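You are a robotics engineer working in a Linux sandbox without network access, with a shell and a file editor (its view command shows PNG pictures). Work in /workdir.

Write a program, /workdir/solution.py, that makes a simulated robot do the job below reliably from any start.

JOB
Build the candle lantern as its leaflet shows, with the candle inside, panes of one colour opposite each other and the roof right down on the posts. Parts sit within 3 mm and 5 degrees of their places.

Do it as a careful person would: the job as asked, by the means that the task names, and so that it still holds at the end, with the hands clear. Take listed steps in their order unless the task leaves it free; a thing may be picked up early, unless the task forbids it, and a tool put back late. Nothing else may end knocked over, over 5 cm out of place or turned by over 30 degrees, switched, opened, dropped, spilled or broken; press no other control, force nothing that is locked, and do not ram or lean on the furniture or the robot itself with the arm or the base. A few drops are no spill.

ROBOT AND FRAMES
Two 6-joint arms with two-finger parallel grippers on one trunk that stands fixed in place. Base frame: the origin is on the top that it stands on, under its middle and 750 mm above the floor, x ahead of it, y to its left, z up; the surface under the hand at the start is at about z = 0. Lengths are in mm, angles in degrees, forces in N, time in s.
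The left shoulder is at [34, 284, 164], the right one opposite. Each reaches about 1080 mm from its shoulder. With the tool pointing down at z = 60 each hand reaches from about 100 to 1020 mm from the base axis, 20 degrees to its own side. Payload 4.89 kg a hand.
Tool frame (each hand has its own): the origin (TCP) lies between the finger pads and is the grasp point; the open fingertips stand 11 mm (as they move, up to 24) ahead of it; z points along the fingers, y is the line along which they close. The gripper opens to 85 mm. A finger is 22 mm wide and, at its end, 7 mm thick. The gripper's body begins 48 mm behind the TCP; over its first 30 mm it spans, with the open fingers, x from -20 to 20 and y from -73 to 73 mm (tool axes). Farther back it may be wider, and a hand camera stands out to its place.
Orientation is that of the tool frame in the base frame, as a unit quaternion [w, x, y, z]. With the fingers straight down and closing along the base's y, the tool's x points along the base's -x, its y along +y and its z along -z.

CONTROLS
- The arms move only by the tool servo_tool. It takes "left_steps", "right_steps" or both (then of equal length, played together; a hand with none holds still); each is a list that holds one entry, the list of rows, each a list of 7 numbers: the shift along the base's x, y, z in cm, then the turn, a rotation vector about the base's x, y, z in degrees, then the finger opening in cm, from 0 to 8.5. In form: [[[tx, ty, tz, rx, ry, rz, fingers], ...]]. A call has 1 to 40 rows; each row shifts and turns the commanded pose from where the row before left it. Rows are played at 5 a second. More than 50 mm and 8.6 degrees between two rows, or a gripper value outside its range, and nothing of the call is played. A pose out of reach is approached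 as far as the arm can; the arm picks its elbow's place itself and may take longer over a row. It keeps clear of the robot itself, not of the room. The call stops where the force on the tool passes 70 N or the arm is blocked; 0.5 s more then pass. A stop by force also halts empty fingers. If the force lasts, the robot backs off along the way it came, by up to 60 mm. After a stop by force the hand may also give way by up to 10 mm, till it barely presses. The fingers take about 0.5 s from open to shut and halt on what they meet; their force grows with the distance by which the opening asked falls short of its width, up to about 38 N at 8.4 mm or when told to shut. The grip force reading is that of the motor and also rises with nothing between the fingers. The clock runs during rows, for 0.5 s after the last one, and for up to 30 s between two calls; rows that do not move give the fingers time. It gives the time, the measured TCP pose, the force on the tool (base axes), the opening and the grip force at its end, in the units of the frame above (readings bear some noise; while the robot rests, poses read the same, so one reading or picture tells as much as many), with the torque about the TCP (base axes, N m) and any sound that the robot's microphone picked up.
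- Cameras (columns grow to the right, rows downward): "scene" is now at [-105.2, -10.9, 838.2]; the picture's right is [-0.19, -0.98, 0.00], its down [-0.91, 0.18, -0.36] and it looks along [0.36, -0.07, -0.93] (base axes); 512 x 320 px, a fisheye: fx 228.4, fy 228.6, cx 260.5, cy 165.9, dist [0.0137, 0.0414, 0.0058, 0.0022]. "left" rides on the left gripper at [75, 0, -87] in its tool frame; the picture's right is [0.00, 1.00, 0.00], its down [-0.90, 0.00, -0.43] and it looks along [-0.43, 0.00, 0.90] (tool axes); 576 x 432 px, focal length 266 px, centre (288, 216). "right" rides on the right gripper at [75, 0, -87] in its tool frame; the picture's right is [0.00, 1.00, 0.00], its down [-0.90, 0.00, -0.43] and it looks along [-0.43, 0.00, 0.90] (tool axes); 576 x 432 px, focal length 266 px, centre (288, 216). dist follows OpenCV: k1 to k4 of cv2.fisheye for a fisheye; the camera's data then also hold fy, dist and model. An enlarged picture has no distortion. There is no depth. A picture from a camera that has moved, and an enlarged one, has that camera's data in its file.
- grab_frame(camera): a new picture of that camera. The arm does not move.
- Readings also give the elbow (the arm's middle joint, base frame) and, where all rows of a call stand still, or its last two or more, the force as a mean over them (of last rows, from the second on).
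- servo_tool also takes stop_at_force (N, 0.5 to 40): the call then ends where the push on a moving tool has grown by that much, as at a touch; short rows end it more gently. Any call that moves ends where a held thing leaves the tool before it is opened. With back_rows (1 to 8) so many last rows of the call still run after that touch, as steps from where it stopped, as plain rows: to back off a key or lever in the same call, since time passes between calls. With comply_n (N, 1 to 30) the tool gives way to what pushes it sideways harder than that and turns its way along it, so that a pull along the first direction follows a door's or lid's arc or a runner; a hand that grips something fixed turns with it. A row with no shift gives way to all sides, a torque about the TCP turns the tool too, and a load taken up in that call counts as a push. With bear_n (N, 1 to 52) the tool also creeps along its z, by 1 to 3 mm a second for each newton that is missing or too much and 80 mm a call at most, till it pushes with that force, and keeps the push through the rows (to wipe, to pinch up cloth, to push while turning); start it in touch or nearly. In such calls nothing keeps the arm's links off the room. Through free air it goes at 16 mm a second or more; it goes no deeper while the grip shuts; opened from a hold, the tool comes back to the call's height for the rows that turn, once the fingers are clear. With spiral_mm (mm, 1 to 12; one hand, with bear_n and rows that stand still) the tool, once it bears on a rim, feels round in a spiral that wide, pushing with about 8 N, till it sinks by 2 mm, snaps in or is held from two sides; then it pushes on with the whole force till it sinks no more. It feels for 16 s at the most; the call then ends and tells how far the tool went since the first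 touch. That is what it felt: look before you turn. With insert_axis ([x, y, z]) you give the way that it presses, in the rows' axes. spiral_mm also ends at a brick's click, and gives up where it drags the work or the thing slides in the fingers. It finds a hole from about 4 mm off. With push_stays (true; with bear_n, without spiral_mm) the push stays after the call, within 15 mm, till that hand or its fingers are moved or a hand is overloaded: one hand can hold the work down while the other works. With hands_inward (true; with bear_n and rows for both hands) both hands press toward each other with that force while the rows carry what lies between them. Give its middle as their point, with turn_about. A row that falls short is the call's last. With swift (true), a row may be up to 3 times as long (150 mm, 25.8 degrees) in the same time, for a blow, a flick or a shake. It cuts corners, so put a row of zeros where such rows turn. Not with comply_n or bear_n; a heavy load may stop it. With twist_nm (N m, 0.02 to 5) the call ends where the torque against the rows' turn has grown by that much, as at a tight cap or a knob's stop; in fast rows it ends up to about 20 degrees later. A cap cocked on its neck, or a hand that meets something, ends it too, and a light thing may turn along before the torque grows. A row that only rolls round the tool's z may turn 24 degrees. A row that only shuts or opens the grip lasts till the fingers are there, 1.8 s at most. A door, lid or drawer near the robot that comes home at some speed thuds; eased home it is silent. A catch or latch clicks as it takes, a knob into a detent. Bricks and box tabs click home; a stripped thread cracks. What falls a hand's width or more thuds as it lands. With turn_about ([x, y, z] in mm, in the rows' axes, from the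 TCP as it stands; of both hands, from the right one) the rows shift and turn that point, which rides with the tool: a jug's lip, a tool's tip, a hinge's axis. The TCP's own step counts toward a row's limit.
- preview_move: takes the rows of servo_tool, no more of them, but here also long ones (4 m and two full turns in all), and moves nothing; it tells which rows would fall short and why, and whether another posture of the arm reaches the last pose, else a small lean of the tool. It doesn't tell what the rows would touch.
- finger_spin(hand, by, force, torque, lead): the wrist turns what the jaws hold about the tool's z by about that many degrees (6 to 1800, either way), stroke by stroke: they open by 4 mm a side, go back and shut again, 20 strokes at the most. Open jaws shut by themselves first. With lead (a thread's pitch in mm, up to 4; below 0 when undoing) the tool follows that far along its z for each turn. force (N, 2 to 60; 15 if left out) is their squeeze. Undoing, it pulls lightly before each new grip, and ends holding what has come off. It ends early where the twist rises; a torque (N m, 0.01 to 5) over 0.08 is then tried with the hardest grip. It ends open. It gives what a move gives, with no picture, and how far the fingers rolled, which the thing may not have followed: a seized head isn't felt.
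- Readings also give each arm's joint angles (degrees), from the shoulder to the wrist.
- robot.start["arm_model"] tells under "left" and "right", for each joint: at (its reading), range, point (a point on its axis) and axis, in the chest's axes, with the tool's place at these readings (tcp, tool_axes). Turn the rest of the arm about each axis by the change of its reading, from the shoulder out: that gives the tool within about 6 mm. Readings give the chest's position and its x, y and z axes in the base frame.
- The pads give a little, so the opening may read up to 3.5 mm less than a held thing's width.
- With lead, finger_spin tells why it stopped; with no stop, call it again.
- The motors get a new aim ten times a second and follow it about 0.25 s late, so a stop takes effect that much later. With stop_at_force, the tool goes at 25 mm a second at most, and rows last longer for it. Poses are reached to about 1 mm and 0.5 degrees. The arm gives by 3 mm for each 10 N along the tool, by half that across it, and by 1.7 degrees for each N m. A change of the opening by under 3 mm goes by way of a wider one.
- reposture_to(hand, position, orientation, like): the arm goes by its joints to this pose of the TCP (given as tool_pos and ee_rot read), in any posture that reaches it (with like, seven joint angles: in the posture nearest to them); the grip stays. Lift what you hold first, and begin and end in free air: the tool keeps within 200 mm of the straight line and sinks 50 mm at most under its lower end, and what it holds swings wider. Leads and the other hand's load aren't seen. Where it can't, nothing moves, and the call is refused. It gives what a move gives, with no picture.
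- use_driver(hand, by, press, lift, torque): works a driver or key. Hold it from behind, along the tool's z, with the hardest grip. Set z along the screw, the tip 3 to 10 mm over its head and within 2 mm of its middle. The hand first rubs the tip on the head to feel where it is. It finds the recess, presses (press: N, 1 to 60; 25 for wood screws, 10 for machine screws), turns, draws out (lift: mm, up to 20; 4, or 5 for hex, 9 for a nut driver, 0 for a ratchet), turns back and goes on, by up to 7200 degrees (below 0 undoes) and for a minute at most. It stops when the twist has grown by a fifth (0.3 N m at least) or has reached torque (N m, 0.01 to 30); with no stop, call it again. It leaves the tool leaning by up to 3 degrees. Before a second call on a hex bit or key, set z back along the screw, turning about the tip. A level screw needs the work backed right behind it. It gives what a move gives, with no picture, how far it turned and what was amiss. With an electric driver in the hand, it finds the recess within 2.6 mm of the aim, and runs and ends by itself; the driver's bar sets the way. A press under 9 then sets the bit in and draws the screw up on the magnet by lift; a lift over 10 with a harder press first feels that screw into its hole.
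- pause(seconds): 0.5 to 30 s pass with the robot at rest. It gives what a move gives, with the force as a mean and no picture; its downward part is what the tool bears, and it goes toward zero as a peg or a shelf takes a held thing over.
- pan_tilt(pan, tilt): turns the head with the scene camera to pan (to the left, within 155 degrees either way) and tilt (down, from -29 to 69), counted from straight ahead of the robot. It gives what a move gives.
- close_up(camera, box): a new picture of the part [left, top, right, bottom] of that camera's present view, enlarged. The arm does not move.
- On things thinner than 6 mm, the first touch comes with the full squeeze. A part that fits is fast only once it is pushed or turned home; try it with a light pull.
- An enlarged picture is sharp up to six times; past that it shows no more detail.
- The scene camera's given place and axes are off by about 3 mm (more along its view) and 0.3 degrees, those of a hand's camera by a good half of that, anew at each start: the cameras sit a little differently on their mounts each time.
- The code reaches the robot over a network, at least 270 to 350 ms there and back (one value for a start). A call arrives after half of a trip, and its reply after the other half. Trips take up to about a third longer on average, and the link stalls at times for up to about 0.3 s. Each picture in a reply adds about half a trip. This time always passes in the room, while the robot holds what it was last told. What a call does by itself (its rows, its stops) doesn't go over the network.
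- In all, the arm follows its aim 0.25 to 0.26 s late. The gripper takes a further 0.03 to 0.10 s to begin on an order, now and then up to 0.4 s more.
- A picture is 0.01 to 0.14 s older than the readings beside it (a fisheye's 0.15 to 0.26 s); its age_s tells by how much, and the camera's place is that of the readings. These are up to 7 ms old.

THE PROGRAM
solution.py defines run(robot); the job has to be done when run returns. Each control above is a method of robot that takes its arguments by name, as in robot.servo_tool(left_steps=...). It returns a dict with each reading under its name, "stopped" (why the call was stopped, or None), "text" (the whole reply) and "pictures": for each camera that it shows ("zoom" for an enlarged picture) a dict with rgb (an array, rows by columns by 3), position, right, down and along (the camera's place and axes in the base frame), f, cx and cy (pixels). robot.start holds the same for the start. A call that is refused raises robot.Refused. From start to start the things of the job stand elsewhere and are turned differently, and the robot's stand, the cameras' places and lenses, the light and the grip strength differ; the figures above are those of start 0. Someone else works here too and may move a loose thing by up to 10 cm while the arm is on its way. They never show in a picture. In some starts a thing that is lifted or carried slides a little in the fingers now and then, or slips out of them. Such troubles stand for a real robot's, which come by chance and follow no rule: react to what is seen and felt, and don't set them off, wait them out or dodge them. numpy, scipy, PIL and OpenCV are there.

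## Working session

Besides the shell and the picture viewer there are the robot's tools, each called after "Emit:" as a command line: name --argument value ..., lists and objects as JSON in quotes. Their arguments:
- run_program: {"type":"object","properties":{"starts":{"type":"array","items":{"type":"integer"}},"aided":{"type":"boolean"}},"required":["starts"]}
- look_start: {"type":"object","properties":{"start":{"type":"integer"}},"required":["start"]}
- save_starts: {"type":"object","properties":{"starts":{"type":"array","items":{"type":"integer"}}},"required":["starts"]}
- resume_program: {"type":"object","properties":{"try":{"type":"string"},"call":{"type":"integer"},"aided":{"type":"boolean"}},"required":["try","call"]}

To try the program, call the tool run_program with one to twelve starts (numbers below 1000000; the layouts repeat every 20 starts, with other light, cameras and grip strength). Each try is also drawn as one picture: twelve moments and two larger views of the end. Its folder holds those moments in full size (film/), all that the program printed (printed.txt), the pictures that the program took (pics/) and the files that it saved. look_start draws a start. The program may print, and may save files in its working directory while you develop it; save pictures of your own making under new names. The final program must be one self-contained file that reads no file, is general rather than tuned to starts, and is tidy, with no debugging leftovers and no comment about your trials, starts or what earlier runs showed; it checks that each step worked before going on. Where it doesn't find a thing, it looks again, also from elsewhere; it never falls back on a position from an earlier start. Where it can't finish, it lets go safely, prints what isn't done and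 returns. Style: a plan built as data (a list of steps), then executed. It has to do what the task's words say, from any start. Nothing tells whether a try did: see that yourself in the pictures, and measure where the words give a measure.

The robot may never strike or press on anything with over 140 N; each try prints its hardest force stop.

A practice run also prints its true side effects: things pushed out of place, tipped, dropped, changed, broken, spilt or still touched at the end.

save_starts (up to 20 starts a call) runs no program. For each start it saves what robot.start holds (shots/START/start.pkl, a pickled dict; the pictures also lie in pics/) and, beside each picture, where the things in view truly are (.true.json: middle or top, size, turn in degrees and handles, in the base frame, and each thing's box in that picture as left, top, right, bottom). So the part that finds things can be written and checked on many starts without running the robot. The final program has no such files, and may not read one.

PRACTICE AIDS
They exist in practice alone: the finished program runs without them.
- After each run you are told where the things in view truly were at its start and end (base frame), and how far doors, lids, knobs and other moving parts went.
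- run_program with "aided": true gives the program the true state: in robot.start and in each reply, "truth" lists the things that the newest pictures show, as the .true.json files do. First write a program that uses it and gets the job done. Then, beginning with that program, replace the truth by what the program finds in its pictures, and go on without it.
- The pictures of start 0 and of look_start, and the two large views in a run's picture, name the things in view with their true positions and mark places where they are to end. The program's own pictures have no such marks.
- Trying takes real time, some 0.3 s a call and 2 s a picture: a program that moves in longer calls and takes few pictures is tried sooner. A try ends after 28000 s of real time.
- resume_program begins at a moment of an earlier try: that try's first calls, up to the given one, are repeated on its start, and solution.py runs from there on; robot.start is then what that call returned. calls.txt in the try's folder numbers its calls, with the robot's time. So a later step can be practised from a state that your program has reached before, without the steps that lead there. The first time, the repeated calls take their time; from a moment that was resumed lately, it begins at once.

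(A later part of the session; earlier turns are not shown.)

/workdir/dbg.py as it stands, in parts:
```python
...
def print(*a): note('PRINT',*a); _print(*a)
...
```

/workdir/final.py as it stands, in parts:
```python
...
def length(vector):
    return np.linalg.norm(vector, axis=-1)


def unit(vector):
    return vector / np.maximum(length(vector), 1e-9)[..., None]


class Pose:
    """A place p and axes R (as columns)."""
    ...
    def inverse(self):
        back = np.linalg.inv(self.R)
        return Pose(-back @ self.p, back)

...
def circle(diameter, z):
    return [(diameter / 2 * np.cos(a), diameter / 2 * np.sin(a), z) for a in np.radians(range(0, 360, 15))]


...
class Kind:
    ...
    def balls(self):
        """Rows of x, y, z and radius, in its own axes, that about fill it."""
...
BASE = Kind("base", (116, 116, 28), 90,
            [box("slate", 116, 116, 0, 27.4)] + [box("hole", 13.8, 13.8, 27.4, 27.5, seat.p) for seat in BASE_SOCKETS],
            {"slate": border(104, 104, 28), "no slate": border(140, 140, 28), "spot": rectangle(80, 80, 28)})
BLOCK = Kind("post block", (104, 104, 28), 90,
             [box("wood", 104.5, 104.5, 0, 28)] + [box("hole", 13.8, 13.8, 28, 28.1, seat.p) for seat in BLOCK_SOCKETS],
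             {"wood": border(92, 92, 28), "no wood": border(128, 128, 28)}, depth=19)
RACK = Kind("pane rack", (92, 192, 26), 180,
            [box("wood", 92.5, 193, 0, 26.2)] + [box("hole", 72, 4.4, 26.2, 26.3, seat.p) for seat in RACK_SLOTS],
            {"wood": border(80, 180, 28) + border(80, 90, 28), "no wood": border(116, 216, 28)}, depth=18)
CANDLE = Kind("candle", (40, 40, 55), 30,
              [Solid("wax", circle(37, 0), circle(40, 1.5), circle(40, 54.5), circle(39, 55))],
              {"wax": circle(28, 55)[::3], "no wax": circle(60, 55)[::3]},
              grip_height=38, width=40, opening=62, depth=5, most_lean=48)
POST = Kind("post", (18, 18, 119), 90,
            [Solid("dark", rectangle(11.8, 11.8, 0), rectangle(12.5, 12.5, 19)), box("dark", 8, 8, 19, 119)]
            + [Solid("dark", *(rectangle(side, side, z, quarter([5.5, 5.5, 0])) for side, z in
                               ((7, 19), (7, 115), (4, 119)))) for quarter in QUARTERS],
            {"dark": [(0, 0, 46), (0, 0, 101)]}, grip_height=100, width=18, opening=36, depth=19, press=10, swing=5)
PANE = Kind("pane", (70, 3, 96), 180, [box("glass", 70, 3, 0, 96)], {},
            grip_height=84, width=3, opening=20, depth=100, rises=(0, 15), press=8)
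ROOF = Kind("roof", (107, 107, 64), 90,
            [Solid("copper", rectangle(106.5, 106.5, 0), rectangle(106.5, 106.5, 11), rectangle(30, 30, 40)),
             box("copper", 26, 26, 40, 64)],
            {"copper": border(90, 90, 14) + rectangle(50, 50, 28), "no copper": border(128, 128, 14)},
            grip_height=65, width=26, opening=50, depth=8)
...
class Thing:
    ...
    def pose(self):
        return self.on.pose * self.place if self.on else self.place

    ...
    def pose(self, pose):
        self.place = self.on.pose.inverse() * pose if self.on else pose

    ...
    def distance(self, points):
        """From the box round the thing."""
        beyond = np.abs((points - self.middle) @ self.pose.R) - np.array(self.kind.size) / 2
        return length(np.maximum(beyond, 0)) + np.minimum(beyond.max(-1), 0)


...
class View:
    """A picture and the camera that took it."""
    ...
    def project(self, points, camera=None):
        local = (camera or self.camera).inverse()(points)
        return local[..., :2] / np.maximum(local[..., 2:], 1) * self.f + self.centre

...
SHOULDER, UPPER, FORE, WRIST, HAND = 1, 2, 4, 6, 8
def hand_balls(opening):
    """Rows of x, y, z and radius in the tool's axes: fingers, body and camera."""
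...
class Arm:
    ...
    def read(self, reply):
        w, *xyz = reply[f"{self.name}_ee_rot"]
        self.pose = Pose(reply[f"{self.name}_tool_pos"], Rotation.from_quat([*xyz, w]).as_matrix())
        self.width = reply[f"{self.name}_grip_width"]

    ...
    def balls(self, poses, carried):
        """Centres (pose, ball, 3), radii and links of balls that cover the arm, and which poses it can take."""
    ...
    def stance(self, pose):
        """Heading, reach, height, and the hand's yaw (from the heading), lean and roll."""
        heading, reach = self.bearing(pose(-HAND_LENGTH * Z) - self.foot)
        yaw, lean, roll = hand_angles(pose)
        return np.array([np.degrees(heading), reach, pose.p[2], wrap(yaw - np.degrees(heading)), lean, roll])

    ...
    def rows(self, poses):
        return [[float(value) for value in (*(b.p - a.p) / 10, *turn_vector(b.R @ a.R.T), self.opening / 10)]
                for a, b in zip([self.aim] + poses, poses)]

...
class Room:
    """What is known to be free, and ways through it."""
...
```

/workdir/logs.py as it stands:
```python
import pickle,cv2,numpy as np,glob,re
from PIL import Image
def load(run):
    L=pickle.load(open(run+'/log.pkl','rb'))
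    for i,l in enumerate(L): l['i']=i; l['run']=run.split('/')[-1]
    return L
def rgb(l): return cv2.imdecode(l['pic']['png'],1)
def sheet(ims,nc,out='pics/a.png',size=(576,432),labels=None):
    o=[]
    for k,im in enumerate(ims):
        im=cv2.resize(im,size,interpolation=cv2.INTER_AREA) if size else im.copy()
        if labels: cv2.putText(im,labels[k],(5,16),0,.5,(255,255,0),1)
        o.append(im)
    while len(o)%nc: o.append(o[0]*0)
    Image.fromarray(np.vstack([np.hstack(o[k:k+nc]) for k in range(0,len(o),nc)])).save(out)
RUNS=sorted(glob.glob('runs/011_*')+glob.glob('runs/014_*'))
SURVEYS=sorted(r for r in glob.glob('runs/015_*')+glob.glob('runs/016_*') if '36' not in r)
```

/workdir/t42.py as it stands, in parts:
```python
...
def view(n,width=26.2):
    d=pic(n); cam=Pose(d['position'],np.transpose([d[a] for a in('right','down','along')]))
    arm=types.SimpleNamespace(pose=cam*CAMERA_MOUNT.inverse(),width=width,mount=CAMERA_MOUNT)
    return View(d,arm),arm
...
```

Emit:
run_program --starts '[300,301,302,303,304,305,306,307,308,309]' --aided true

```text
start 300: the program ran to its end; ended at 171 s after 122 calls; force stops 0; side effects: none; picture: runs/052_start300/film.png
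truly, at the start (base frame, mm): lantern base middle [313.0, -35.0, 14.0], turned 158.0 degrees; lantern post middle [357.0, 99.0, 69.0], turned -91.0 degrees; lantern post middle [358.0, 159.0, 69.0], turned -91.0 degrees; lantern post middle [298.0, 159.0, 69.0], turned -91.0 degrees; lantern post middle [297.0, 99.0, 69.0], turned -91.0 degrees; lantern pane middle [177.0, -305.0, 56.0], turned -82.0 degrees; lantern pane middle [225.0, -298.0, 56.0], turned -82.0 degrees; lantern pane middle [320.0, -286.0, 56.0], turned -82.0 degrees; lantern pane middle [272.0, -292.0, 56.0], turned -82.0 degrees; lantern candle middle [188.0, -136.0, 28.0], turned -6.0 degrees; lantern roof middle [154.0, 138.0, 32.0], turned 171.0 degrees; lantern leaflet middle [595.0, -34.0, 133.0], turned -89.0 degrees; post block middle [328.0, 129.0, 14.0], turned -91.0 degrees; pane block middle [249.0, -295.0, 13.0], turned -82.0 degrees; wick rod middle [311.0, 422.0, 71.0], turned 90.0 degrees; rod block middle [340.0, 395.0, 20.0], turned -90.0 degrees
truly, at the end (base frame, mm): lantern base middle [313.0, -35.0, 14.0], turned 158.0 degrees; lantern post middle [357.0, 99.0, 69.0], turned -91.0 degrees; lantern post middle [358.0, 159.0, 69.0], turned -91.0 degrees; lantern post middle [298.0, 159.0, 69.0], turned -91.0 degrees; lantern post middle [297.0, 99.0, 69.0], turned -91.0 degrees; lantern pane middle [180.0, -305.0, 56.0], turned -82.0 degrees; lantern pane middle [227.0, -300.0, 56.0], turned -82.0 degrees; lantern pane middle [321.0, -285.0, 56.0], turned -82.0 degrees; lantern pane middle [273.0, -292.0, 56.0], turned -82.0 degrees; lantern candle middle [188.0, -136.0, 28.0], turned -6.0 degrees; lantern roof middle [154.0, 138.0, 32.0], turned 171.0 degrees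; rod block middle [340.0, 395.0, 20.0], turned -90.0 degrees; lantern leaflet middle [595.0, -34.0, 133.0], turned -89.0 degrees; post block middle [328.0, 129.0, 14.0], turned -91.0 degrees; pane block middle [249.0, -296.0, 13.0], turned -82.0 degrees
amber [([182.0, -305.0, 56.0], -82.0, 5)]
blue []

start 301: the program ran to its end; ended at 161 s after 181 calls; force stops 0; side effects: none; picture: runs/052_start301/film.png
truly, at the start (base frame, mm): lantern base middle [224.0, -156.0, 14.0], turned 69.0 degrees; lantern post middle [409.0, 89.0, 69.0], turned -99.0 degrees; lantern post middle [418.0, 148.0, 69.0], turned -99.0 degrees; lantern post middle [359.0, 157.0, 69.0], turned -99.0 degrees; lantern post middle [349.0, 98.0, 69.0], turned -99.0 degrees; lantern pane middle [325.0, -327.0, 56.0], turned -67.0 degrees; lantern pane middle [280.0, -345.0, 56.0], turned -67.0 degrees; lantern candle middle [22.0, -205.0, 28.0], turned -174.0 degrees; lantern roof middle [244.0, 40.0, 32.0], turned -174.0 degrees; lantern leaflet middle [509.0, -206.0, 133.0], turned -81.0 degrees; post block middle [384.0, 123.0, 14.0], turned -99.0 degrees; pane block middle [258.0, -354.0, 13.0], turned -67.0 degrees
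truly, at the end (base frame, mm): lantern base middle [224.0, -156.0, 14.0], turned 69.0 degrees; lantern post middle [409.0, 89.0, 69.0], turned -99.0 degrees; lantern post middle [418.0, 148.0, 69.0], turned -99.0 degrees; lantern post middle [359.0, 157.0, 69.0], turned -99.0 degrees; lantern post middle [349.0, 98.0, 69.0], turned -99.0 degrees; lantern pane middle [195.0, -387.0, 56.0], turned -66.0 degrees; lantern pane middle [236.0, -366.0, 56.0], turned -66.0 degrees; lantern pane middle [324.0, -327.0, 56.0], turned -66.0 degrees; lantern pane middle [280.0, -348.0, 56.0], turned -66.0 degrees; lantern candle middle [22.0, -205.0, 28.0], turned -174.0 degrees; lantern roof middle [244.0, 40.0, 32.0], turned -174.0 degrees; wick rod middle [319.0, 316.0, 71.0], turned 90.0 degrees; lantern leaflet middle [509.0, -206.0, 133.0], turned -81.0 degrees; wick rod middle [317.0, 372.0, 71.0], turned 90.0 degrees; wick rod middle [263.0, 318.0, 71.0], turned 90.0 degrees; wick rod middle [261.0, 372.0, 71.0], turned 90.0 degrees
blue [([197.0, -393.0, 61.0], -67.0, 9), ([240.0, -373.0, 62.0], -67.0, 9), ([328.0, -335.0, 62.0], -67.0, 9), ([283.0, -356.0, 62.0], -67.0, 9)]

start 302: the program ran to its end; ended at 166 s after 119 calls; force stops 0; side effects: none; picture: runs/052_start302/film.png
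truly, at the start (base frame, mm): lantern base middle [387.0, -57.0, 14.0], turned 111.0 degrees; lantern post middle [402.0, 104.0, 69.0], turned -80.0 degrees; lantern post middle [392.0, 163.0, 69.0], turned -80.0 degrees; lantern post middle [333.0, 153.0, 69.0], turned -80.0 degrees; lantern post middle [343.0, 94.0, 69.0], turned -80.0 degrees; lantern pane middle [310.0, -305.0, 56.0], turned -116.0 degrees; lantern pane middle [353.0, -326.0, 56.0], turned -116.0 degrees; lantern pane middle [440.0, -367.0, 56.0], turned -116.0 degrees; lantern pane middle [397.0, -347.0, 56.0], turned -116.0 degrees; lantern candle middle [200.0, -170.0, 28.0], turned 65.0 degrees; lantern roof middle [174.0, 33.0, 32.0], turned 38.0 degrees; lantern leaflet middle [610.0, -52.0, 133.0], turned -88.0 degrees; wick rod middle [419.0, 316.0, 71.0], turned 90.0 degrees; post block middle [367.0, 128.0, 14.0], turned -80.0 degrees; pane block middle [375.0, -336.0, 13.0], turned -116.0 degrees; wick rod middle [417.0, 372.0, 71.0], turned 90.0 degrees
truly, at the end (base frame, mm): lantern base middle [387.0, -57.0, 14.0], turned 111.0 degrees; lantern post middle [402.0, 104.0, 69.0], turned -80.0 degrees; lantern post middle [392.0, 163.0, 69.0], turned -80.0 degrees; lantern post middle [333.0, 153.0, 69.0], turned -80.0 degrees; lantern post middle [343.0, 94.0, 69.0], turned -80.0 degrees; lantern pane middle [308.0, -304.0, 56.0], turned -116.0 degrees; lantern pane middle [331.0, -314.0, 64.0], turned -116.0 degrees; lantern pane middle [418.0, -356.0, 65.0], turned -115.0 degrees; lantern pane middle [395.0, -346.0, 56.0], turned -116.0 degrees; lantern candle middle [200.0, -170.0, 28.0], turned 65.0 degrees; lantern roof middle [174.0, 33.0, 32.0], turned 38.0 degrees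; wick rod middle [419.0, 316.0, 71.0], turned 90.0 degrees; wick rod middle [417.0, 372.0, 71.0], turned 90.0 degrees; wick rod middle [363.0, 318.0, 71.0], turned 90.0 degrees; wick rod middle [361.0, 372.0, 71.0], turned 90.0 degrees; rod block middle [390.0, 345.0, 20.0], turned -90.0 degrees
amber [([418.0, -356.0, 65.0], -115.0, 32)]
blue [([331.0, -314.0, 64.0], -116.0, 32), ([418.0, -356.0, 65.0], -115.0, 32)]

start 303: the program ran to its end; ended at 179 s after 121 calls; force stops 0; side effects: none; picture: runs/052_start303/film.png
truly, at the start (base frame, mm): lantern base middle [170.0, 19.0, 14.0], turned 77.0 degrees; lantern post middle [348.0, 179.0, 69.0], turned -85.0 degrees; lantern post middle [343.0, 239.0, 69.0], turned -85.0 degrees; lantern post middle [283.0, 234.0, 69.0], turned -85.0 degrees; lantern post middle [288.0, 174.0, 69.0], turned -85.0 degrees; lantern pane middle [171.0, -254.0, 56.0], turned -69.0 degrees; lantern pane middle [216.0, -236.0, 56.0], turned -69.0 degrees; lantern pane middle [305.0, -202.0, 56.0], turned -69.0 degrees; lantern pane middle [261.0, -219.0, 56.0], turned -69.0 degrees; lantern candle middle [51.0, -165.0, 28.0], turned 172.0 degrees; lantern roof middle [174.0, 211.0, 32.0], turned 80.0 degrees; lantern leaflet middle [463.0, -86.0, 133.0], turned -91.0 degrees; wick rod middle [269.0, 416.0, 71.0], turned 90.0 degrees; wick rod middle [267.0, 472.0, 71.0], turned 90.0 degrees; post block middle [315.0, 206.0, 14.0], turned -85.0 degrees; wick rod middle [213.0, 418.0, 71.0], turned 90.0 degrees
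truly, at the end (base frame, mm): lantern base middle [170.0, 19.0, 14.0], turned 77.0 degrees; lantern post middle [348.0, 179.0, 69.0], turned -85.0 degrees; lantern post middle [343.0, 239.0, 69.0], turned -85.0 degrees; lantern post middle [283.0, 234.0, 69.0], turned -85.0 degrees; lantern post middle [288.0, 174.0, 69.0], turned -85.0 degrees; lantern pane middle [171.0, -254.0, 56.0], turned -69.0 degrees; lantern pane middle [219.0, -234.0, 74.0], turned -67.0 degrees; lantern pane middle [306.0, -203.0, 56.0], turned -69.0 degrees; lantern pane middle [260.0, -219.0, 56.0], turned -69.0 degrees; lantern candle middle [51.0, -165.0, 28.0], turned 172.0 degrees; lantern roof middle [174.0, 211.0, 32.0], turned 80.0 degrees; lantern leaflet middle [463.0, -86.0, 133.0], turned -91.0 degrees; post block middle [315.0, 206.0, 14.0], turned -85.0 degrees; pane block middle [238.0, -228.0, 13.0], turned -69.0 degrees
amber []
blue []

start 304: the program ran to its end; ended at 173 s after 122 calls; force stops 0; side effects: none; picture: runs/052_start304/film.png
truly, at the start (base frame, mm): lantern base middle [367.0, -112.0, 14.0], turned -26.0 degrees; lantern post middle [444.0, 103.0, 69.0], turned -66.0 degrees; lantern post middle [420.0, 158.0, 69.0], turned -66.0 degrees; lantern post middle [365.0, 133.0, 69.0], turned -66.0 degrees; lantern post middle [390.0, 78.0, 69.0], turned -66.0 degrees; lantern pane middle [331.0, -300.0, 56.0], turned -96.0 degrees; lantern pane middle [379.0, -305.0, 56.0], turned -96.0 degrees; lantern pane middle [475.0, -315.0, 56.0], turned -96.0 degrees; lantern pane middle [427.0, -310.0, 56.0], turned -96.0 degrees; lantern candle middle [240.0, -192.0, 28.0], turned -146.0 degrees; lantern roof middle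 [231.0, 112.0, 32.0], turned -84.0 degrees; wick rod middle [419.0, 316.0, 71.0], turned 90.0 degrees; post block middle [405.0, 118.0, 14.0], turned -66.0 degrees; wick rod middle [363.0, 318.0, 71.0], turned 90.0 degrees; pane block middle [403.0, -307.0, 13.0], turned -96.0 degrees; wick rod middle [417.0, 372.0, 71.0], turned 90.0 degrees
truly, at the end (base frame, mm): lantern base middle [367.0, -112.0, 14.0], turned -26.0 degrees; lantern post middle [444.0, 103.0, 69.0], turned -66.0 degrees; lantern post middle [420.0, 158.0, 69.0], turned -66.0 degrees; lantern post middle [365.0, 133.0, 69.0], turned -66.0 degrees; lantern post middle [390.0, 78.0, 69.0], turned -66.0 degrees; lantern pane middle [331.0, -300.0, 56.0], turned -96.0 degrees; lantern pane middle [379.0, -305.0, 56.0], turned -96.0 degrees; lantern pane middle [491.0, -309.0, 28.0], turned -93.0 degrees; lantern pane middle [427.0, -310.0, 56.0], turned -96.0 degrees; lantern candle middle [240.0, -192.0, 28.0], turned -146.0 degrees; lantern roof middle [231.0, 112.0, 32.0], turned -84.0 degrees; wick rod middle [419.0, 316.0, 71.0], turned 90.0 degrees; wick rod middle [417.0, 372.0, 71.0], turned 90.0 degrees; wick rod middle [363.0, 318.0, 71.0], turned 90.0 degrees; wick rod middle [361.0, 372.0, 71.0], turned 90.0 degrees; pane block middle [403.0, -307.0, 13.0], turned -96.0 degrees
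amber [([491.0, -309.0, 28.0], -93.0, 90)]
blue [([491.0, -309.0, 28.0], -93.0, 90)]

start 305: the program ran to its end; ended at 168 s after 122 calls; force stops 0; side effects: none; picture: runs/052_start305/film.png
truly, at the start (base frame, mm): lantern base middle [402.0, -76.0, 14.0], turned -9.0 degrees; lantern post middle [401.0, 164.0, 69.0], turned -127.0 degrees; lantern post middle [437.0, 212.0, 69.0], turned -127.0 degrees; lantern post middle [388.0, 248.0, 69.0], turned -127.0 degrees; lantern post middle [353.0, 200.0, 69.0], turned -127.0 degrees; lantern pane middle [273.0, -253.0, 56.0], turned -78.0 degrees; lantern pane middle [320.0, -243.0, 56.0], turned -78.0 degrees; lantern pane middle [414.0, -223.0, 56.0], turned -78.0 degrees; lantern pane middle [367.0, -233.0, 56.0], turned -78.0 degrees; lantern candle middle [166.0, -104.0, 28.0], turned -80.0 degrees; lantern roof middle [102.0, 112.0, 32.0], turned -1.0 degrees; lantern leaflet middle [587.0, -10.0, 133.0], turned -91.0 degrees; pane block middle [343.0, -238.0, 13.0], turned -78.0 degrees; post block middle [395.0, 206.0, 14.0], turned -127.0 degrees
truly, at the end (base frame, mm): lantern base middle [402.0, -76.0, 14.0], turned -9.0 degrees; lantern post middle [401.0, 164.0, 69.0], turned -127.0 degrees; lantern post middle [437.0, 212.0, 69.0], turned -127.0 degrees; lantern post middle [388.0, 248.0, 69.0], turned -127.0 degrees; lantern post middle [353.0, 200.0, 69.0], turned -127.0 degrees; lantern pane middle [273.0, -253.0, 56.0], turned -78.0 degrees; lantern pane middle [339.0, -233.0, 65.0], turned -78.0 degrees; lantern pane middle [439.0, -231.0, 74.0], turned -77.0 degrees; lantern pane middle [369.0, -233.0, 56.0], turned -78.0 degrees; lantern candle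 middle [166.0, -104.0, 28.0], turned -80.0 degrees; lantern roof middle [102.0, 112.0, 32.0], turned -1.0 degrees; wick rod middle [369.0, 416.0, 71.0], turned 90.0 degrees; wick rod middle [313.0, 418.0, 71.0], turned 90.0 degrees; wick rod middle [367.0, 472.0, 71.0], turned 90.0 degrees; wick rod middle [311.0, 472.0, 71.0], turned 90.0 degrees; post block middle [395.0, 206.0, 14.0], turned -127.0 degrees
amber []
blue [([339.0, -233.0, 65.0], -78.0, 37)]

start 306: the program ran to its end; ended at 184 s after 121 calls; force stops 0; side effects: none; picture: runs/052_start306/film.png
truly, at the start (base frame, mm): lantern base middle [311.0, 25.0, 14.0], turned -13.0 degrees; lantern post middle [410.0, 225.0, 69.0], turned -59.0 degrees; lantern post middle [379.0, 277.0, 69.0], turned -59.0 degrees; lantern post middle [328.0, 245.0, 69.0], turned -59.0 degrees; lantern post middle [359.0, 194.0, 69.0], turned -59.0 degrees; lantern pane middle [334.0, -231.0, 56.0], turned -96.0 degrees; lantern pane middle [382.0, -236.0, 56.0], turned -96.0 degrees; lantern pane middle [477.0, -246.0, 56.0], turned -96.0 degrees; lantern pane middle [429.0, -241.0, 56.0], turned -96.0 degrees; lantern candle middle [251.0, -95.0, 28.0], turned 119.0 degrees; lantern roof middle [148.0, 70.0, 32.0], turned 106.0 degrees; lantern leaflet middle [625.0, -25.0, 133.0], turned -89.0 degrees; pane block middle [405.0, -238.0, 13.0], turned -96.0 degrees; post block middle [369.0, 235.0, 14.0], turned -59.0 degrees; rod block middle [390.0, 445.0, 20.0], turned -90.0 degrees
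truly, at the end (base frame, mm): lantern base middle [311.0, 25.0, 14.0], turned -13.0 degrees; lantern post middle [410.0, 225.0, 69.0], turned -59.0 degrees; lantern post middle [379.0, 277.0, 69.0], turned -59.0 degrees; lantern post middle [328.0, 245.0, 69.0], turned -59.0 degrees; lantern post middle [359.0, 194.0, 69.0], turned -59.0 degrees; lantern pane middle [374.0, -219.0, 74.0], turned -85.0 degrees; lantern pane middle [383.0, -236.0, 56.0], turned -96.0 degrees; lantern pane middle [477.0, -246.0, 56.0], turned -96.0 degrees; lantern pane middle [434.0, -241.0, 74.0], turned -97.0 degrees; lantern candle middle [251.0, -95.0, 28.0], turned 119.0 degrees; lantern roof middle [148.0, 70.0, 32.0], turned 106.0 degrees; wick rod middle [419.0, 416.0, 71.0], turned 90.0 degrees; wick rod middle [363.0, 418.0, 71.0], turned 90.0 degrees; wick rod middle [361.0, 472.0, 71.0], turned 90.0 degrees; pane block middle [405.0, -238.0, 13.0], turned -96.0 degrees; post block middle [369.0, 235.0, 14.0], turned -59.0 degrees
amber [([374.0, -219.0, 74.0], -85.0, 5)]
blue [([374.0, -219.0, 74.0], -85.0, 6)]

start 307: the program ran to its end; ended at 159 s after 118 calls; force stops 0; side effects: none; picture: runs/052_start307/film.png
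truly, at the start (base frame, mm): lantern base middle [284.0, -32.0, 14.0], turned 49.0 degrees; lantern post middle [413.0, 101.0, 69.0], turned -112.0 degrees; lantern post middle [436.0, 156.0, 69.0], turned -112.0 degrees; lantern post middle [380.0, 179.0, 69.0], turned -112.0 degrees; lantern post middle [358.0, 123.0, 69.0], turned -112.0 degrees; lantern pane middle [288.0, -209.0, 56.0], turned -125.0 degrees; lantern pane middle [328.0, -237.0, 56.0], turned -125.0 degrees; lantern pane middle [407.0, -292.0, 56.0], turned -125.0 degrees; lantern pane middle [367.0, -264.0, 56.0], turned -125.0 degrees; lantern candle middle [160.0, -69.0, 28.0], turned -28.0 degrees; lantern roof middle [143.0, 151.0, 32.0], turned -58.0 degrees; lantern leaflet middle [585.0, -56.0, 133.0], turned -92.0 degrees; pane block middle [348.0, -251.0, 13.0], turned -125.0 degrees; post block middle [397.0, 140.0, 14.0], turned -112.0 degrees; wick rod middle [369.0, 416.0, 71.0], turned 90.0 degrees; wick rod middle [313.0, 418.0, 71.0], turned 90.0 degrees
truly, at the end (base frame, mm): lantern base middle [284.0, -32.0, 14.0], turned 49.0 degrees; lantern post middle [413.0, 101.0, 69.0], turned -112.0 degrees; lantern post middle [436.0, 156.0, 69.0], turned -112.0 degrees; lantern post middle [380.0, 179.0, 69.0], turned -112.0 degrees; lantern post middle [358.0, 123.0, 69.0], turned -112.0 degrees; lantern pane middle [309.0, -224.0, 64.0], turned -125.0 degrees; lantern pane middle [330.0, -238.0, 56.0], turned -125.0 degrees; lantern pane middle [408.0, -293.0, 56.0], turned -125.0 degrees; lantern pane middle [388.0, -278.0, 64.0], turned -125.0 degrees; lantern candle middle [160.0, -69.0, 28.0], turned -28.0 degrees; lantern roof middle [143.0, 151.0, 32.0], turned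 -58.0 degrees; wick rod middle [369.0, 416.0, 71.0], turned 90.0 degrees; wick rod middle [313.0, 418.0, 71.0], turned 90.0 degrees; wick rod middle [367.0, 472.0, 71.0], turned 90.0 degrees; wick rod middle [311.0, 472.0, 71.0], turned 90.0 degrees; pane block middle [347.0, -251.0, 13.0], turned -125.0 degrees
amber [([309.0, -224.0, 64.0], -125.0, 32)]
blue [([309.0, -224.0, 64.0], -125.0, 32), ([388.0, -278.0, 64.0], -125.0, 32)]

start 308: the program ran to its end; ended at 183 s after 125 calls; force stops 0; side effects: none; picture: runs/052_start308/film.png
truly, at the start (base frame, mm): lantern base middle [289.0, -70.0, 14.0], turned 4.0 degrees; lantern post middle [415.0, 142.0, 69.0], turned -97.0 degrees; lantern post middle [422.0, 201.0, 69.0], turned -97.0 degrees; lantern post middle [363.0, 208.0, 69.0], turned -97.0 degrees; lantern post middle [356.0, 149.0, 69.0], turned -97.0 degrees; lantern pane middle [201.0, -330.0, 56.0], turned -63.0 degrees; lantern pane middle [243.0, -309.0, 56.0], turned -63.0 degrees; lantern pane middle [329.0, -265.0, 56.0], turned -63.0 degrees; lantern pane middle [286.0, -287.0, 56.0], turned -63.0 degrees; lantern candle middle [143.0, -149.0, 28.0], turned 76.0 degrees; lantern roof middle [182.0, 98.0, 32.0], turned -7.0 degrees; lantern leaflet middle [542.0, -173.0, 133.0], turned -76.0 degrees; post block middle [389.0, 175.0, 14.0], turned -97.0 degrees; wick rod middle [369.0, 366.0, 71.0], turned 90.0 degrees; wick rod middle [313.0, 368.0, 71.0], turned 90.0 degrees; wick rod middle [367.0, 422.0, 71.0], turned 90.0 degrees
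truly, at the end (base frame, mm): lantern base middle [289.0, -70.0, 14.0], turned 4.0 degrees; lantern post middle [415.0, 142.0, 69.0], turned -97.0 degrees; lantern post middle [422.0, 201.0, 69.0], turned -97.0 degrees; lantern post middle [363.0, 208.0, 69.0], turned -97.0 degrees; lantern post middle [356.0, 149.0, 69.0], turned -97.0 degrees; lantern pane middle [227.0, -326.0, 66.0], turned -61.0 degrees; lantern pane middle [245.0, -308.0, 56.0], turned -63.0 degrees; lantern pane middle [331.0, -264.0, 56.0], turned -63.0 degrees; lantern pane middle [330.0, -287.0, 73.0], turned -69.0 degrees; lantern candle middle [143.0, -149.0, 28.0], turned 76.0 degrees; lantern roof middle [182.0, 98.0, 32.0], turned -7.0 degrees; lantern leaflet middle [542.0, -173.0, 133.0], turned -76.0 degrees; post block middle [389.0, 175.0, 14.0], turned -97.0 degrees; rod block middle [340.0, 395.0, 20.0], turned -90.0 degrees; pane block middle [265.0, -298.0, 13.0], turned -63.0 degrees
amber [([227.0, -326.0, 66.0], -61.0, 32)]
blue [([227.0, -326.0, 66.0], -61.0, 32), ([330.0, -287.0, 73.0], -69.0, 13)]

start 309: the program ran to its end; ended at 163 s after 118 calls; force stops 0; side effects: none; picture: runs/052_start309/film.png
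truly, at the start (base frame, mm): lantern base middle [412.0, -20.0, 14.0], turned 141.0 degrees; lantern post middle [433.0, 210.0, 69.0], turned -84.0 degrees; lantern post middle [427.0, 270.0, 69.0], turned -84.0 degrees; lantern post middle [368.0, 264.0, 69.0], turned -84.0 degrees; lantern post middle [374.0, 204.0, 69.0], turned -84.0 degrees; lantern pane middle [298.0, -194.0, 56.0], turned -109.0 degrees; lantern pane middle [343.0, -210.0, 56.0], turned -109.0 degrees; lantern pane middle [434.0, -242.0, 56.0], turned -109.0 degrees; lantern pane middle [388.0, -226.0, 56.0], turned -109.0 degrees; lantern candle middle [195.0, -4.0, 28.0], turned 58.0 degrees; lantern roof middle [210.0, 226.0, 32.0], turned -60.0 degrees; lantern leaflet middle [623.0, 13.0, 133.0], turned -85.0 degrees; pane block middle [366.0, -218.0, 13.0], turned -109.0 degrees; rod block middle [390.0, 445.0, 20.0], turned -90.0 degrees; taper rack leaflet middle [639.0, 670.0, 133.0], turned -90.0 degrees; post block middle [400.0, 237.0, 14.0], turned -84.0 degrees
truly, at the end (base frame, mm): lantern base middle [412.0, -20.0, 14.0], turned 141.0 degrees; lantern post middle [433.0, 210.0, 69.0], turned -84.0 degrees; lantern post middle [427.0, 270.0, 69.0], turned -84.0 degrees; lantern post middle [368.0, 264.0, 69.0], turned -84.0 degrees; lantern post middle [374.0, 204.0, 69.0], turned -84.0 degrees; lantern pane middle [296.0, -194.0, 56.0], turned -109.0 degrees; lantern pane middle [316.0, -201.0, 68.0], turned -109.0 degrees; lantern pane middle [454.0, -135.0, 2.0], turned 151.0 degrees; lantern pane middle [388.0, -226.0, 56.0], turned -109.0 degrees; lantern candle middle [195.0, -4.0, 28.0], turned 58.0 degrees; lantern roof middle [210.0, 226.0, 32.0], turned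 -60.0 degrees; wick rod middle [419.0, 416.0, 71.0], turned 90.0 degrees; wick rod middle [363.0, 418.0, 71.0], turned 90.0 degrees; wick rod middle [361.0, 472.0, 71.0], turned 90.0 degrees; post block middle [400.0, 237.0, 14.0], turned -84.0 degrees; pane block middle [366.0, -218.0, 13.0], turned -109.0 degrees
amber [([454.0, -135.0, 2.0], 151.0, 90)]
blue [([316.0, -201.0, 68.0], -109.0, 30), ([454.0, -135.0, 2.0], 151.0, 90)]
```

```bash
cd /workdir && cat > t60.py <<'E'
from logs import *
ims=[];lab=[]
for s,c in ((301,'blue'),(302,'blue'),(304,'amber'),(309,'blue')):
    L=[l for l in load(f'runs/052_start{s}') if l['tag']=='fallen' and l['step']==c]
    for l in (L+L)[:4]: ims.append(rgb(l)); lab.append(f"{s} {c} {l['i']} {l['hand']}")
sheet(ims,4,size=(384,288),labels=lab)
for l in load('runs/052_start301'):
    if l['step']=='blue': print(l['i'],l['tag'],[np.round(a[0]) for a in l['arms']],[(u['centre'],u['tilt']) for u in l['truth'] if u['name']=='pane block'])
E
python3 t60.py; grep -c REFUSED runs/052_start301/notes.txt; cut -c1-260 runs/052_start301/notes.txt | awk '!/REFUSED/ || n++<3'
```

```text
9 take [array([459., 285., 401.]), array([ 284., -344.,  184.])] [([258.0, -354.0, 13.0], 0)]
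10 take [array([459., 285., 401.]), array([ 280., -345.,  136.])] [([258.0, -354.0, 13.0], 0)]
11 take [array([459., 285., 401.]), array([ 280., -345.,   92.])] [([258.0, -354.0, 13.0], 0)]
12 lift [array([459., 285., 401.]), array([ 280., -345.,  116.])] [([258.0, -354.0, 13.0], 0)]
13 fallen [array([459., 285., 401.]), array([ 315., -344.,  192.])] [([258.0, -354.0, 13.0], 0)]
14 fallen [array([459., 285., 401.]), array([ 353., -327.,  184.])] [([258.0, -354.0, 13.0], 0)]
15 fallen [array([459., 285., 401.]), array([ 260., -412.,  185.])] [([259.0, -357.0, 19.0], 9)]
96
[2 t=12] survey [-640.  736.] [('base', [222.0, -156.0], -21), ('lock', [388.0, 130.0], -9), ('rack', [262.0, -353.0], -68), ('ndle', [19.0, -206.0], 12), ('roof', [247.0, 45.0], 6)] ['a', 'b', 'b', 'a']
[5 t=41] cal left [ 0.1  1.1 -0.7] [0.99, 1.0, 1.0, 0.97] [-0.1  0.1  0. ] yaw 0.2 tilt 0
[8 t=64] cal right [ 0.1 -1.3  2.6] [1.0, 1.0, 0.99, 1.0] [-0.2  0.1  0. ] yaw -0.2 tilt 0
[8 t=64] REFUSED ['left_steps', 'right_steps'] 9 left hand would fall short: row 7, 8, 9 (row 7: the arm would meet the other arm; short by 14.0 mm and 0.0 degrees; no clear posture reaches the last pose from here; it does with the tool turned by [-11.0, 27.0,
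[8 t=64] REFUSED ['left_steps', 'right_steps'] 10 left hand would fall short: row 8, 9, 10 (row 8: the arm would meet the other arm; short by 14.0 mm and 0.0 degrees; no clear posture reaches the last pose from here; it does with the tool turned by [-11.0, 27.
[8 t=64] REFUSED ['left_steps', 'right_steps'] 13 left hand would fall short: row 11, 12, 13 (row 11: the arm would meet the other arm; short by 6.0 mm and 0.0 degrees; no clear posture reaches the last pose from here; it does with the tool turned by [-11.0, 2
[8 t=89] TAKE pane right [ 283.8 -343.6] [-68.  -0.   0.] h 84.0
[9 t=112]  track take  rack [0.55, 0.89] 327 moved 3.5 err [0.4 0.3 0. ] yaw -0.5 tilt 0
[10 t=120]  confirm  rack 1.0 0.5
[11 t=126]  confirm  rack 1.0 0.7
[12 t=130]  slideL pane lean 0 true [-0.1  0.3 -0.3] tilt 0 fit [ 0.  -0.1] 1.0 used [0. 0.] w 2.9
[12 t=139] FELL blue [ 283.8 -343.6    8. ]
[15 t=161] cpu 8.5
```

View /workdir/pics/a.png

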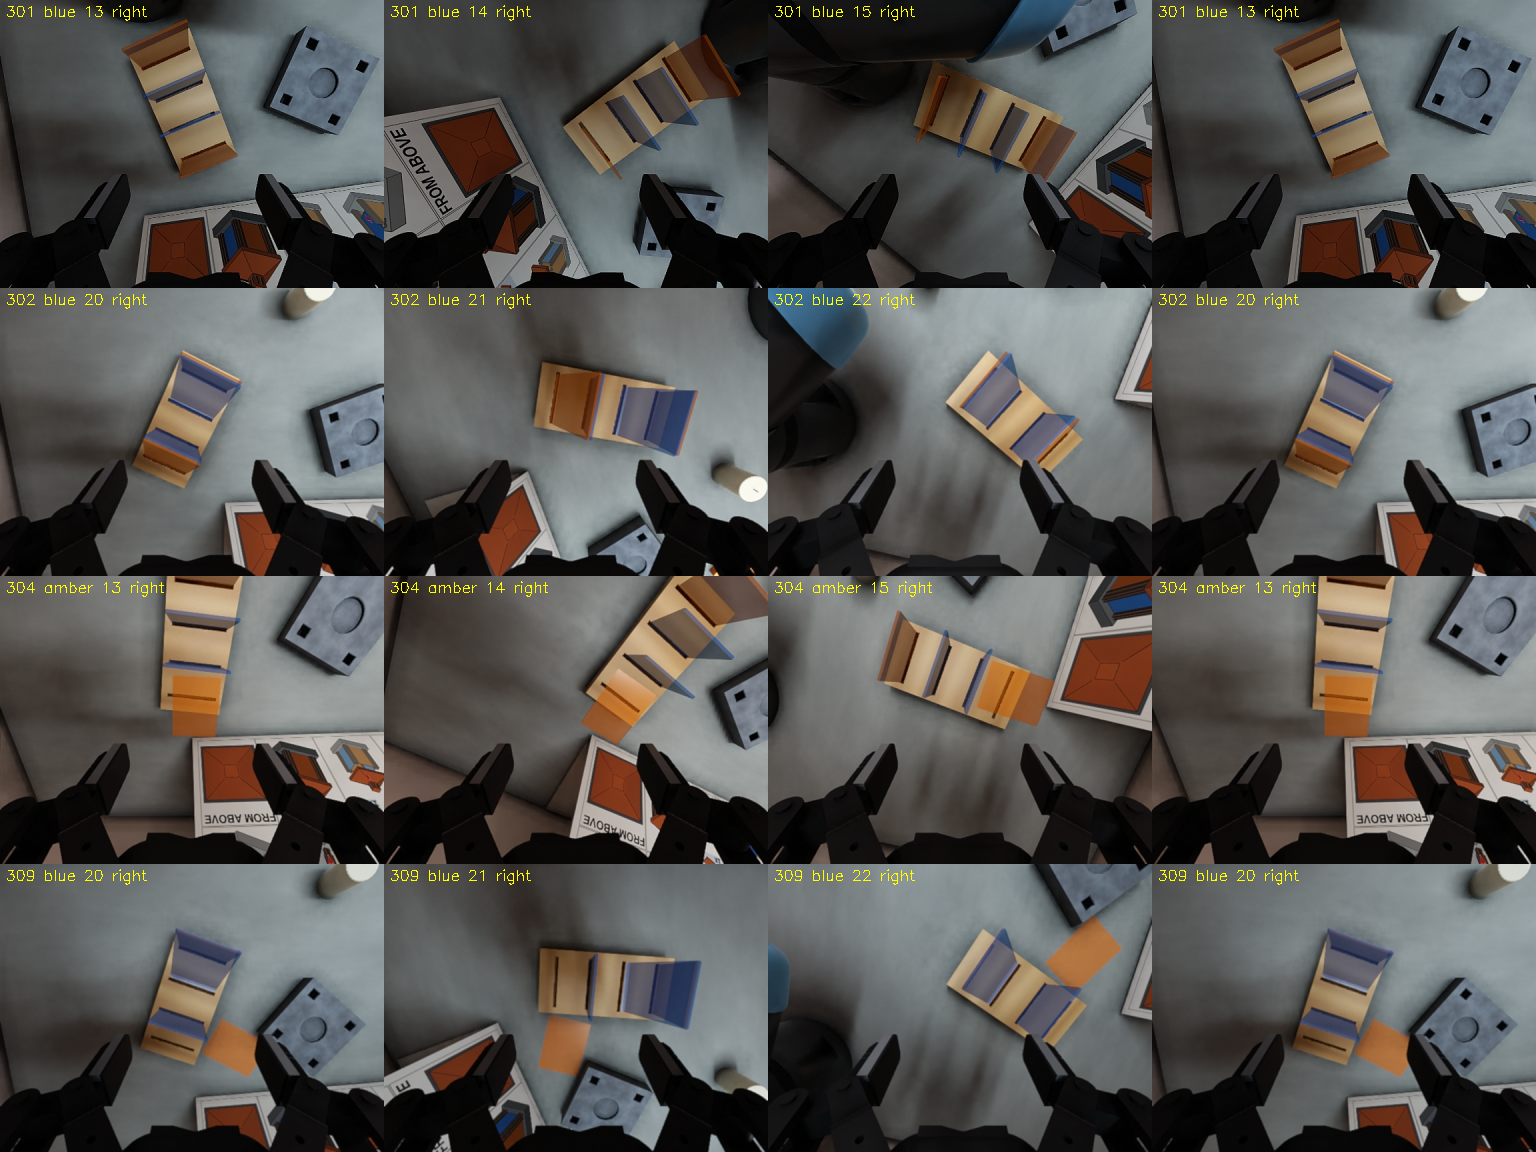

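```bash
cd /workdir && cat > fallen_dev.py <<'E'
exec(open('final.py').read())
from logs import *
import time,sys
KINDS={k.name:k for k in (BASE,BLOCK,RACK,CANDLE,POST,PANE,ROOF)}
class FakeArm: pass
def view_of(l):
    a=FakeArm(); a.pose=Pose(*l['tool']); a.mount=Pose(*l['mount']); a.width=l['width']
    return View(dict(l['pic'],rgb=rgb(l)),a)
def things_of(l): return [Thing(KINDS[n],Pose(p,R),None,c) for n,c,p,R,on in l['things'] if n in KINDS]
def draw(im,view,thing,col):
    px=view.project(thing.corners)
    for a,b in [(0,1),(1,2),(2,3),(3,0),(4,5),(5,6),(6,7),(7,4),(0,4),(1,5),(2,6),(3,7)]:
        cv2.line(im,tuple((px[a]*16).astype(int)),tuple((px[b]*16).astype(int)),col,1,cv2.LINE_AA,4)
    return im
E
cat > t61.py <<'E'
exec(open('fallen_dev.py').read())
import pickle
class R: start=pickle.load(open(sorted(glob.glob('shots/*/start.pkl'))[0],'rb'))
room=Room(R); arm=room.arms[1]
for l in load('runs/052_start301')[13:16]:
    c,r,link,ok=arm.balls([Pose(*l['tool'])],hand_balls(85))
    print(np.round(arm.stance(Pose(*l['tool']))))
    for t in things_of(l):
        g=t.distance(c[0])-r
        if g.min()<25: print('  ',t.kind.name,np.round(t.pose.p),round(g.min(),1),link[g.argmin()],np.round(c[0][g.argmin()]))
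E
python3 t61.py; cp runs/052_start301/film/11* /tmp/b.png; python3 -c "
import cv2
im=cv2.imread('runs/052_start301/film.png'); cv2.imwrite('/tmp/b.png',im[600:])"
```

```text
[-11. 298. 192.  11.  15.   0.]
[  4. 320. 184.  71.  15.   0.]
[-42. 206. 185.  -3.  15.   1.]
   pane [ 192. -382.    8.] 14.6 1 [ 160. -309.  164.]
```

View /tmp/b.png

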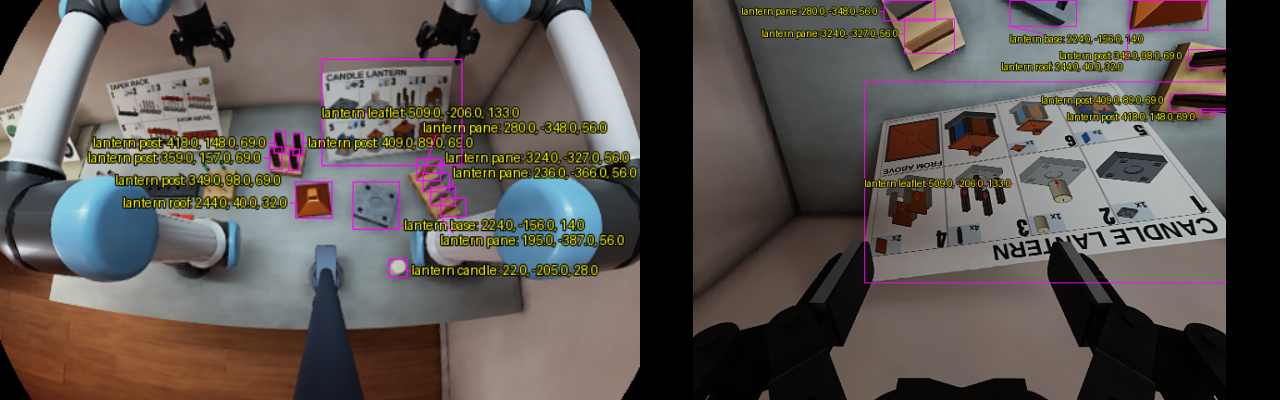

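```bash
cd /workdir && cat >> t61.py <<'E'
l=load('runs/052_start301')[15]; v=view_of(l); im=np.clip(rgb(l).astype(float)**0.6*10,0,255).astype(np.uint8); raw=im.copy()
for t in things_of(l):
    if t.kind in (PANE,RACK): draw(im,v,t,(0,255,0))
c,r,link,ok=arm.balls([Pose(*l['tool'])],hand_balls(85))
for p,q,k in zip(c[0],r,link):
    d=v.camera.inverse()(p)[2]
    if k<3 and d>60: cv2.circle(im,tuple(v.project(p).astype(int)),int(v.f*q/d),(255,0,0),1)
print([ (u['name'],u['centre'],u['tilt'],u['foot_top_z']) for u in l['truth']],arm.foot)
import os
f=sorted(glob.glob('runs/052_start301/film/*'))[-1]
sheet([raw,im],2,size=(768,576))
E
python3 t61.py | tail -1; tail -12 runs/052_start301/calls.txt | tr '\n' ';'; ls runs/052_start301/film
```

```text
[('lantern base', [224.0, -156.0, 14.0], 0, [0.0, 28.0]), ('lantern post', [409.0, 89.0, 69.0], 0, [9.0, 128.0]), ('lantern post', [418.0, 148.0, 69.0], 0, [9.0, 128.0]), ('lantern post', [359.0, 157.0, 69.0], 0, [9.0, 128.0]), ('lantern post', [349.0, 98.0, 69.0], 0, [9.0, 128.0]), ('lantern pane', [197.0, -393.0, 61.0], 9, [8.0, 114.0]), ('lantern pane', [240.0, -373.0, 62.0], 9, [9.0, 115.0]), ('lantern pane', [328.0, -335.0, 62.0], 9, [9.0, 115.0]), ('lantern pane', [283.0, -356.0, 62.0], 9, [9.0, 114.0]), ('lantern candle', [22.0, -205.0, 28.0], 0, [0.0, 55.0]), ('lantern roof', [244.0, 40.0, 32.0], 0, [0.0, 64.0]), ('pane block', [259.0, -357.0, 19.0], 9, [-1.0, 39.0]), ('wick rod', [319.0, 316.0, 71.0], 1, [8.0, 134.0]), ('lantern leaflet', [509.0, -206.0, 133.0], 0, [0.0, 265.0]), ('wick rod', [317.0, 372.0, 71.0], 1, [8.0, 134.0]), ('wick rod', [263.0, 318.0, 71.0], 1, [8.0, 134.0])] [  60.1 -420.2  163.7]
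170 144.1 s preview_move;171 144.5 s preview_move;172 148.2 s servo_tool;173 148.6 s grab_frame;174 149.2 s preview_move;175 149.6 s preview_move;176 154.4 s servo_tool;177 154.8 s grab_frame;178 155.6 s preview_move;179 157.3 s servo_tool;180 157.7 s preview_move;181 161.2 s servo_tool;00_0s.png
01_12s.png
02_32s.png
03_45s.png
04_57s.png
05_74s.png
06_85s.png
07_100s.png
08_112s.png
09_126s.png
10_148s.png
11_161s.png
```

View /workdir/pics/a.png

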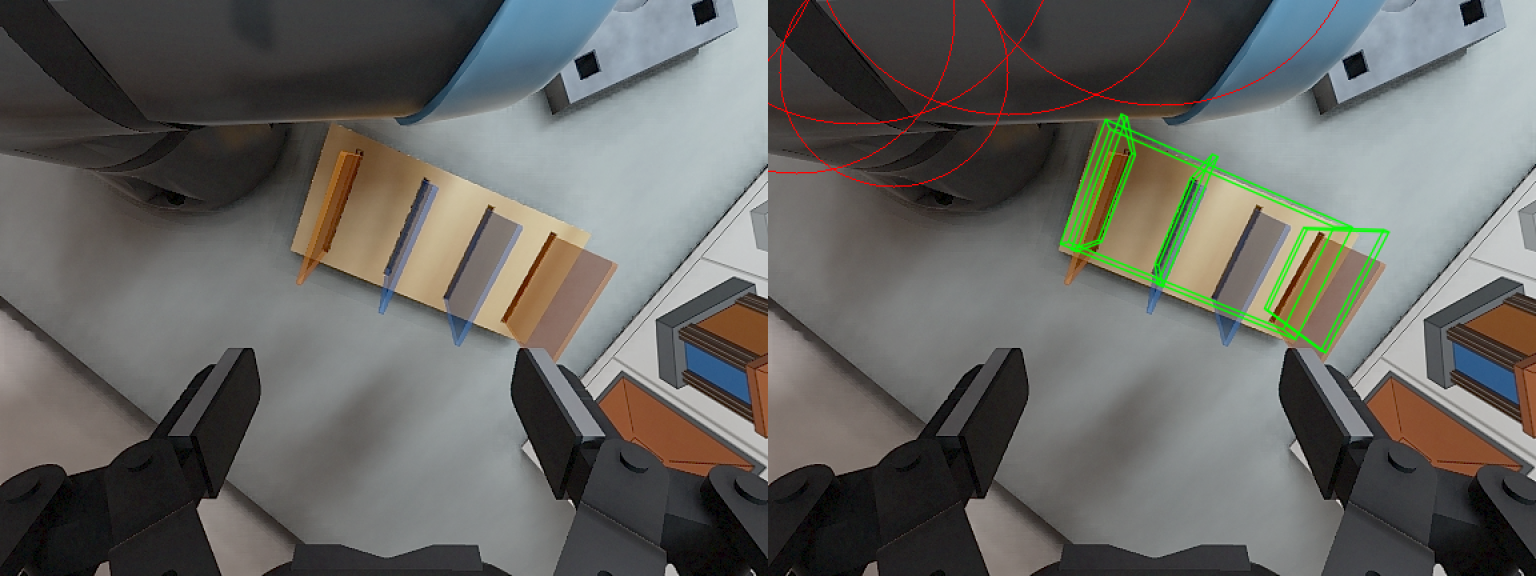

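```bash
cd /workdir && cat > t62.py <<'E'
exec(open('fallen_dev.py').read())
class R: start=pickle.load(open(sorted(glob.glob('shots/*/start.pkl'))[0],'rb'))
room=Room(R); rows=[]; tilted=[]
for f in sorted(glob.glob('runs/0[2-5]*/log.pkl')):
    try: L=pickle.load(open(f,'rb'))
    except Exception: continue
    for i,l in enumerate(L):
        if 'arms' not in l or 'things' not in l: break
        t=[(u['name'],u['tilt']) for u in l['truth'] if u['name'] in('pane block','post block','lantern base') and u['tilt']>0]
        if t: tilted.append((f[5:-8],i,l['tag'],t))
        th=[x for x in things_of(l) if x.kind in (PANE,POST)]
        for arm,a in zip(room.arms,l['arms']):
            near=[x for x in th if length((x.pose.p-arm.foot)[:2])<280]
            if not near: continue
            c,r,link,ok=arm.balls([Pose(*a)],hand_balls(85)); u=c[0][link==UPPER]
            d=unit(u[-1]-u[0]); root=u[0]-d*0.14*425
            g=min(x.distance(root-d*20)-55 for x in near); g0=min((x.distance(c[0][link<=1])-r[link<=1]).min() for x in near)
            if g<15: rows.append((round(g,1),round(g0,1),f[5:-8],i,l['tag'],l['step'][:12],np.round(arm.stance(Pose(*a))[:2]).tolist(),t,len(l['truth'])))
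for r in sorted(rows)[:25]: print(r)
print(len(rows),tilted[:20])
E
python3 t62.py
```

```text
(np.float64(-2.3), np.float64(14.6), '052_start301', 15, 'fallen', 'blue', [-42.0, 206.0], [('pane block', 9)], 16)
(np.float64(4.8), np.float64(14.1), '052_start300', 15, 'fallen', 'amber', [-27.0, 215.0], [], 16)
(np.float64(10.3), np.float64(19.6), '038_start250', 61, 'survey', 'amber pane 1', [0.0, 403.0], [], 16)
(np.float64(10.3), np.float64(19.6), '038_start250', 62, 'survey', 'amber pane 1', [0.0, 403.0], [], 16)
(np.float64(10.3), np.float64(19.6), '038_start250', 63, 'survey', 'amber pane 1', [0.0, 403.0], [], 16)
5 [('052_start301', 15, 'fallen', [('pane block', 9)])]
```

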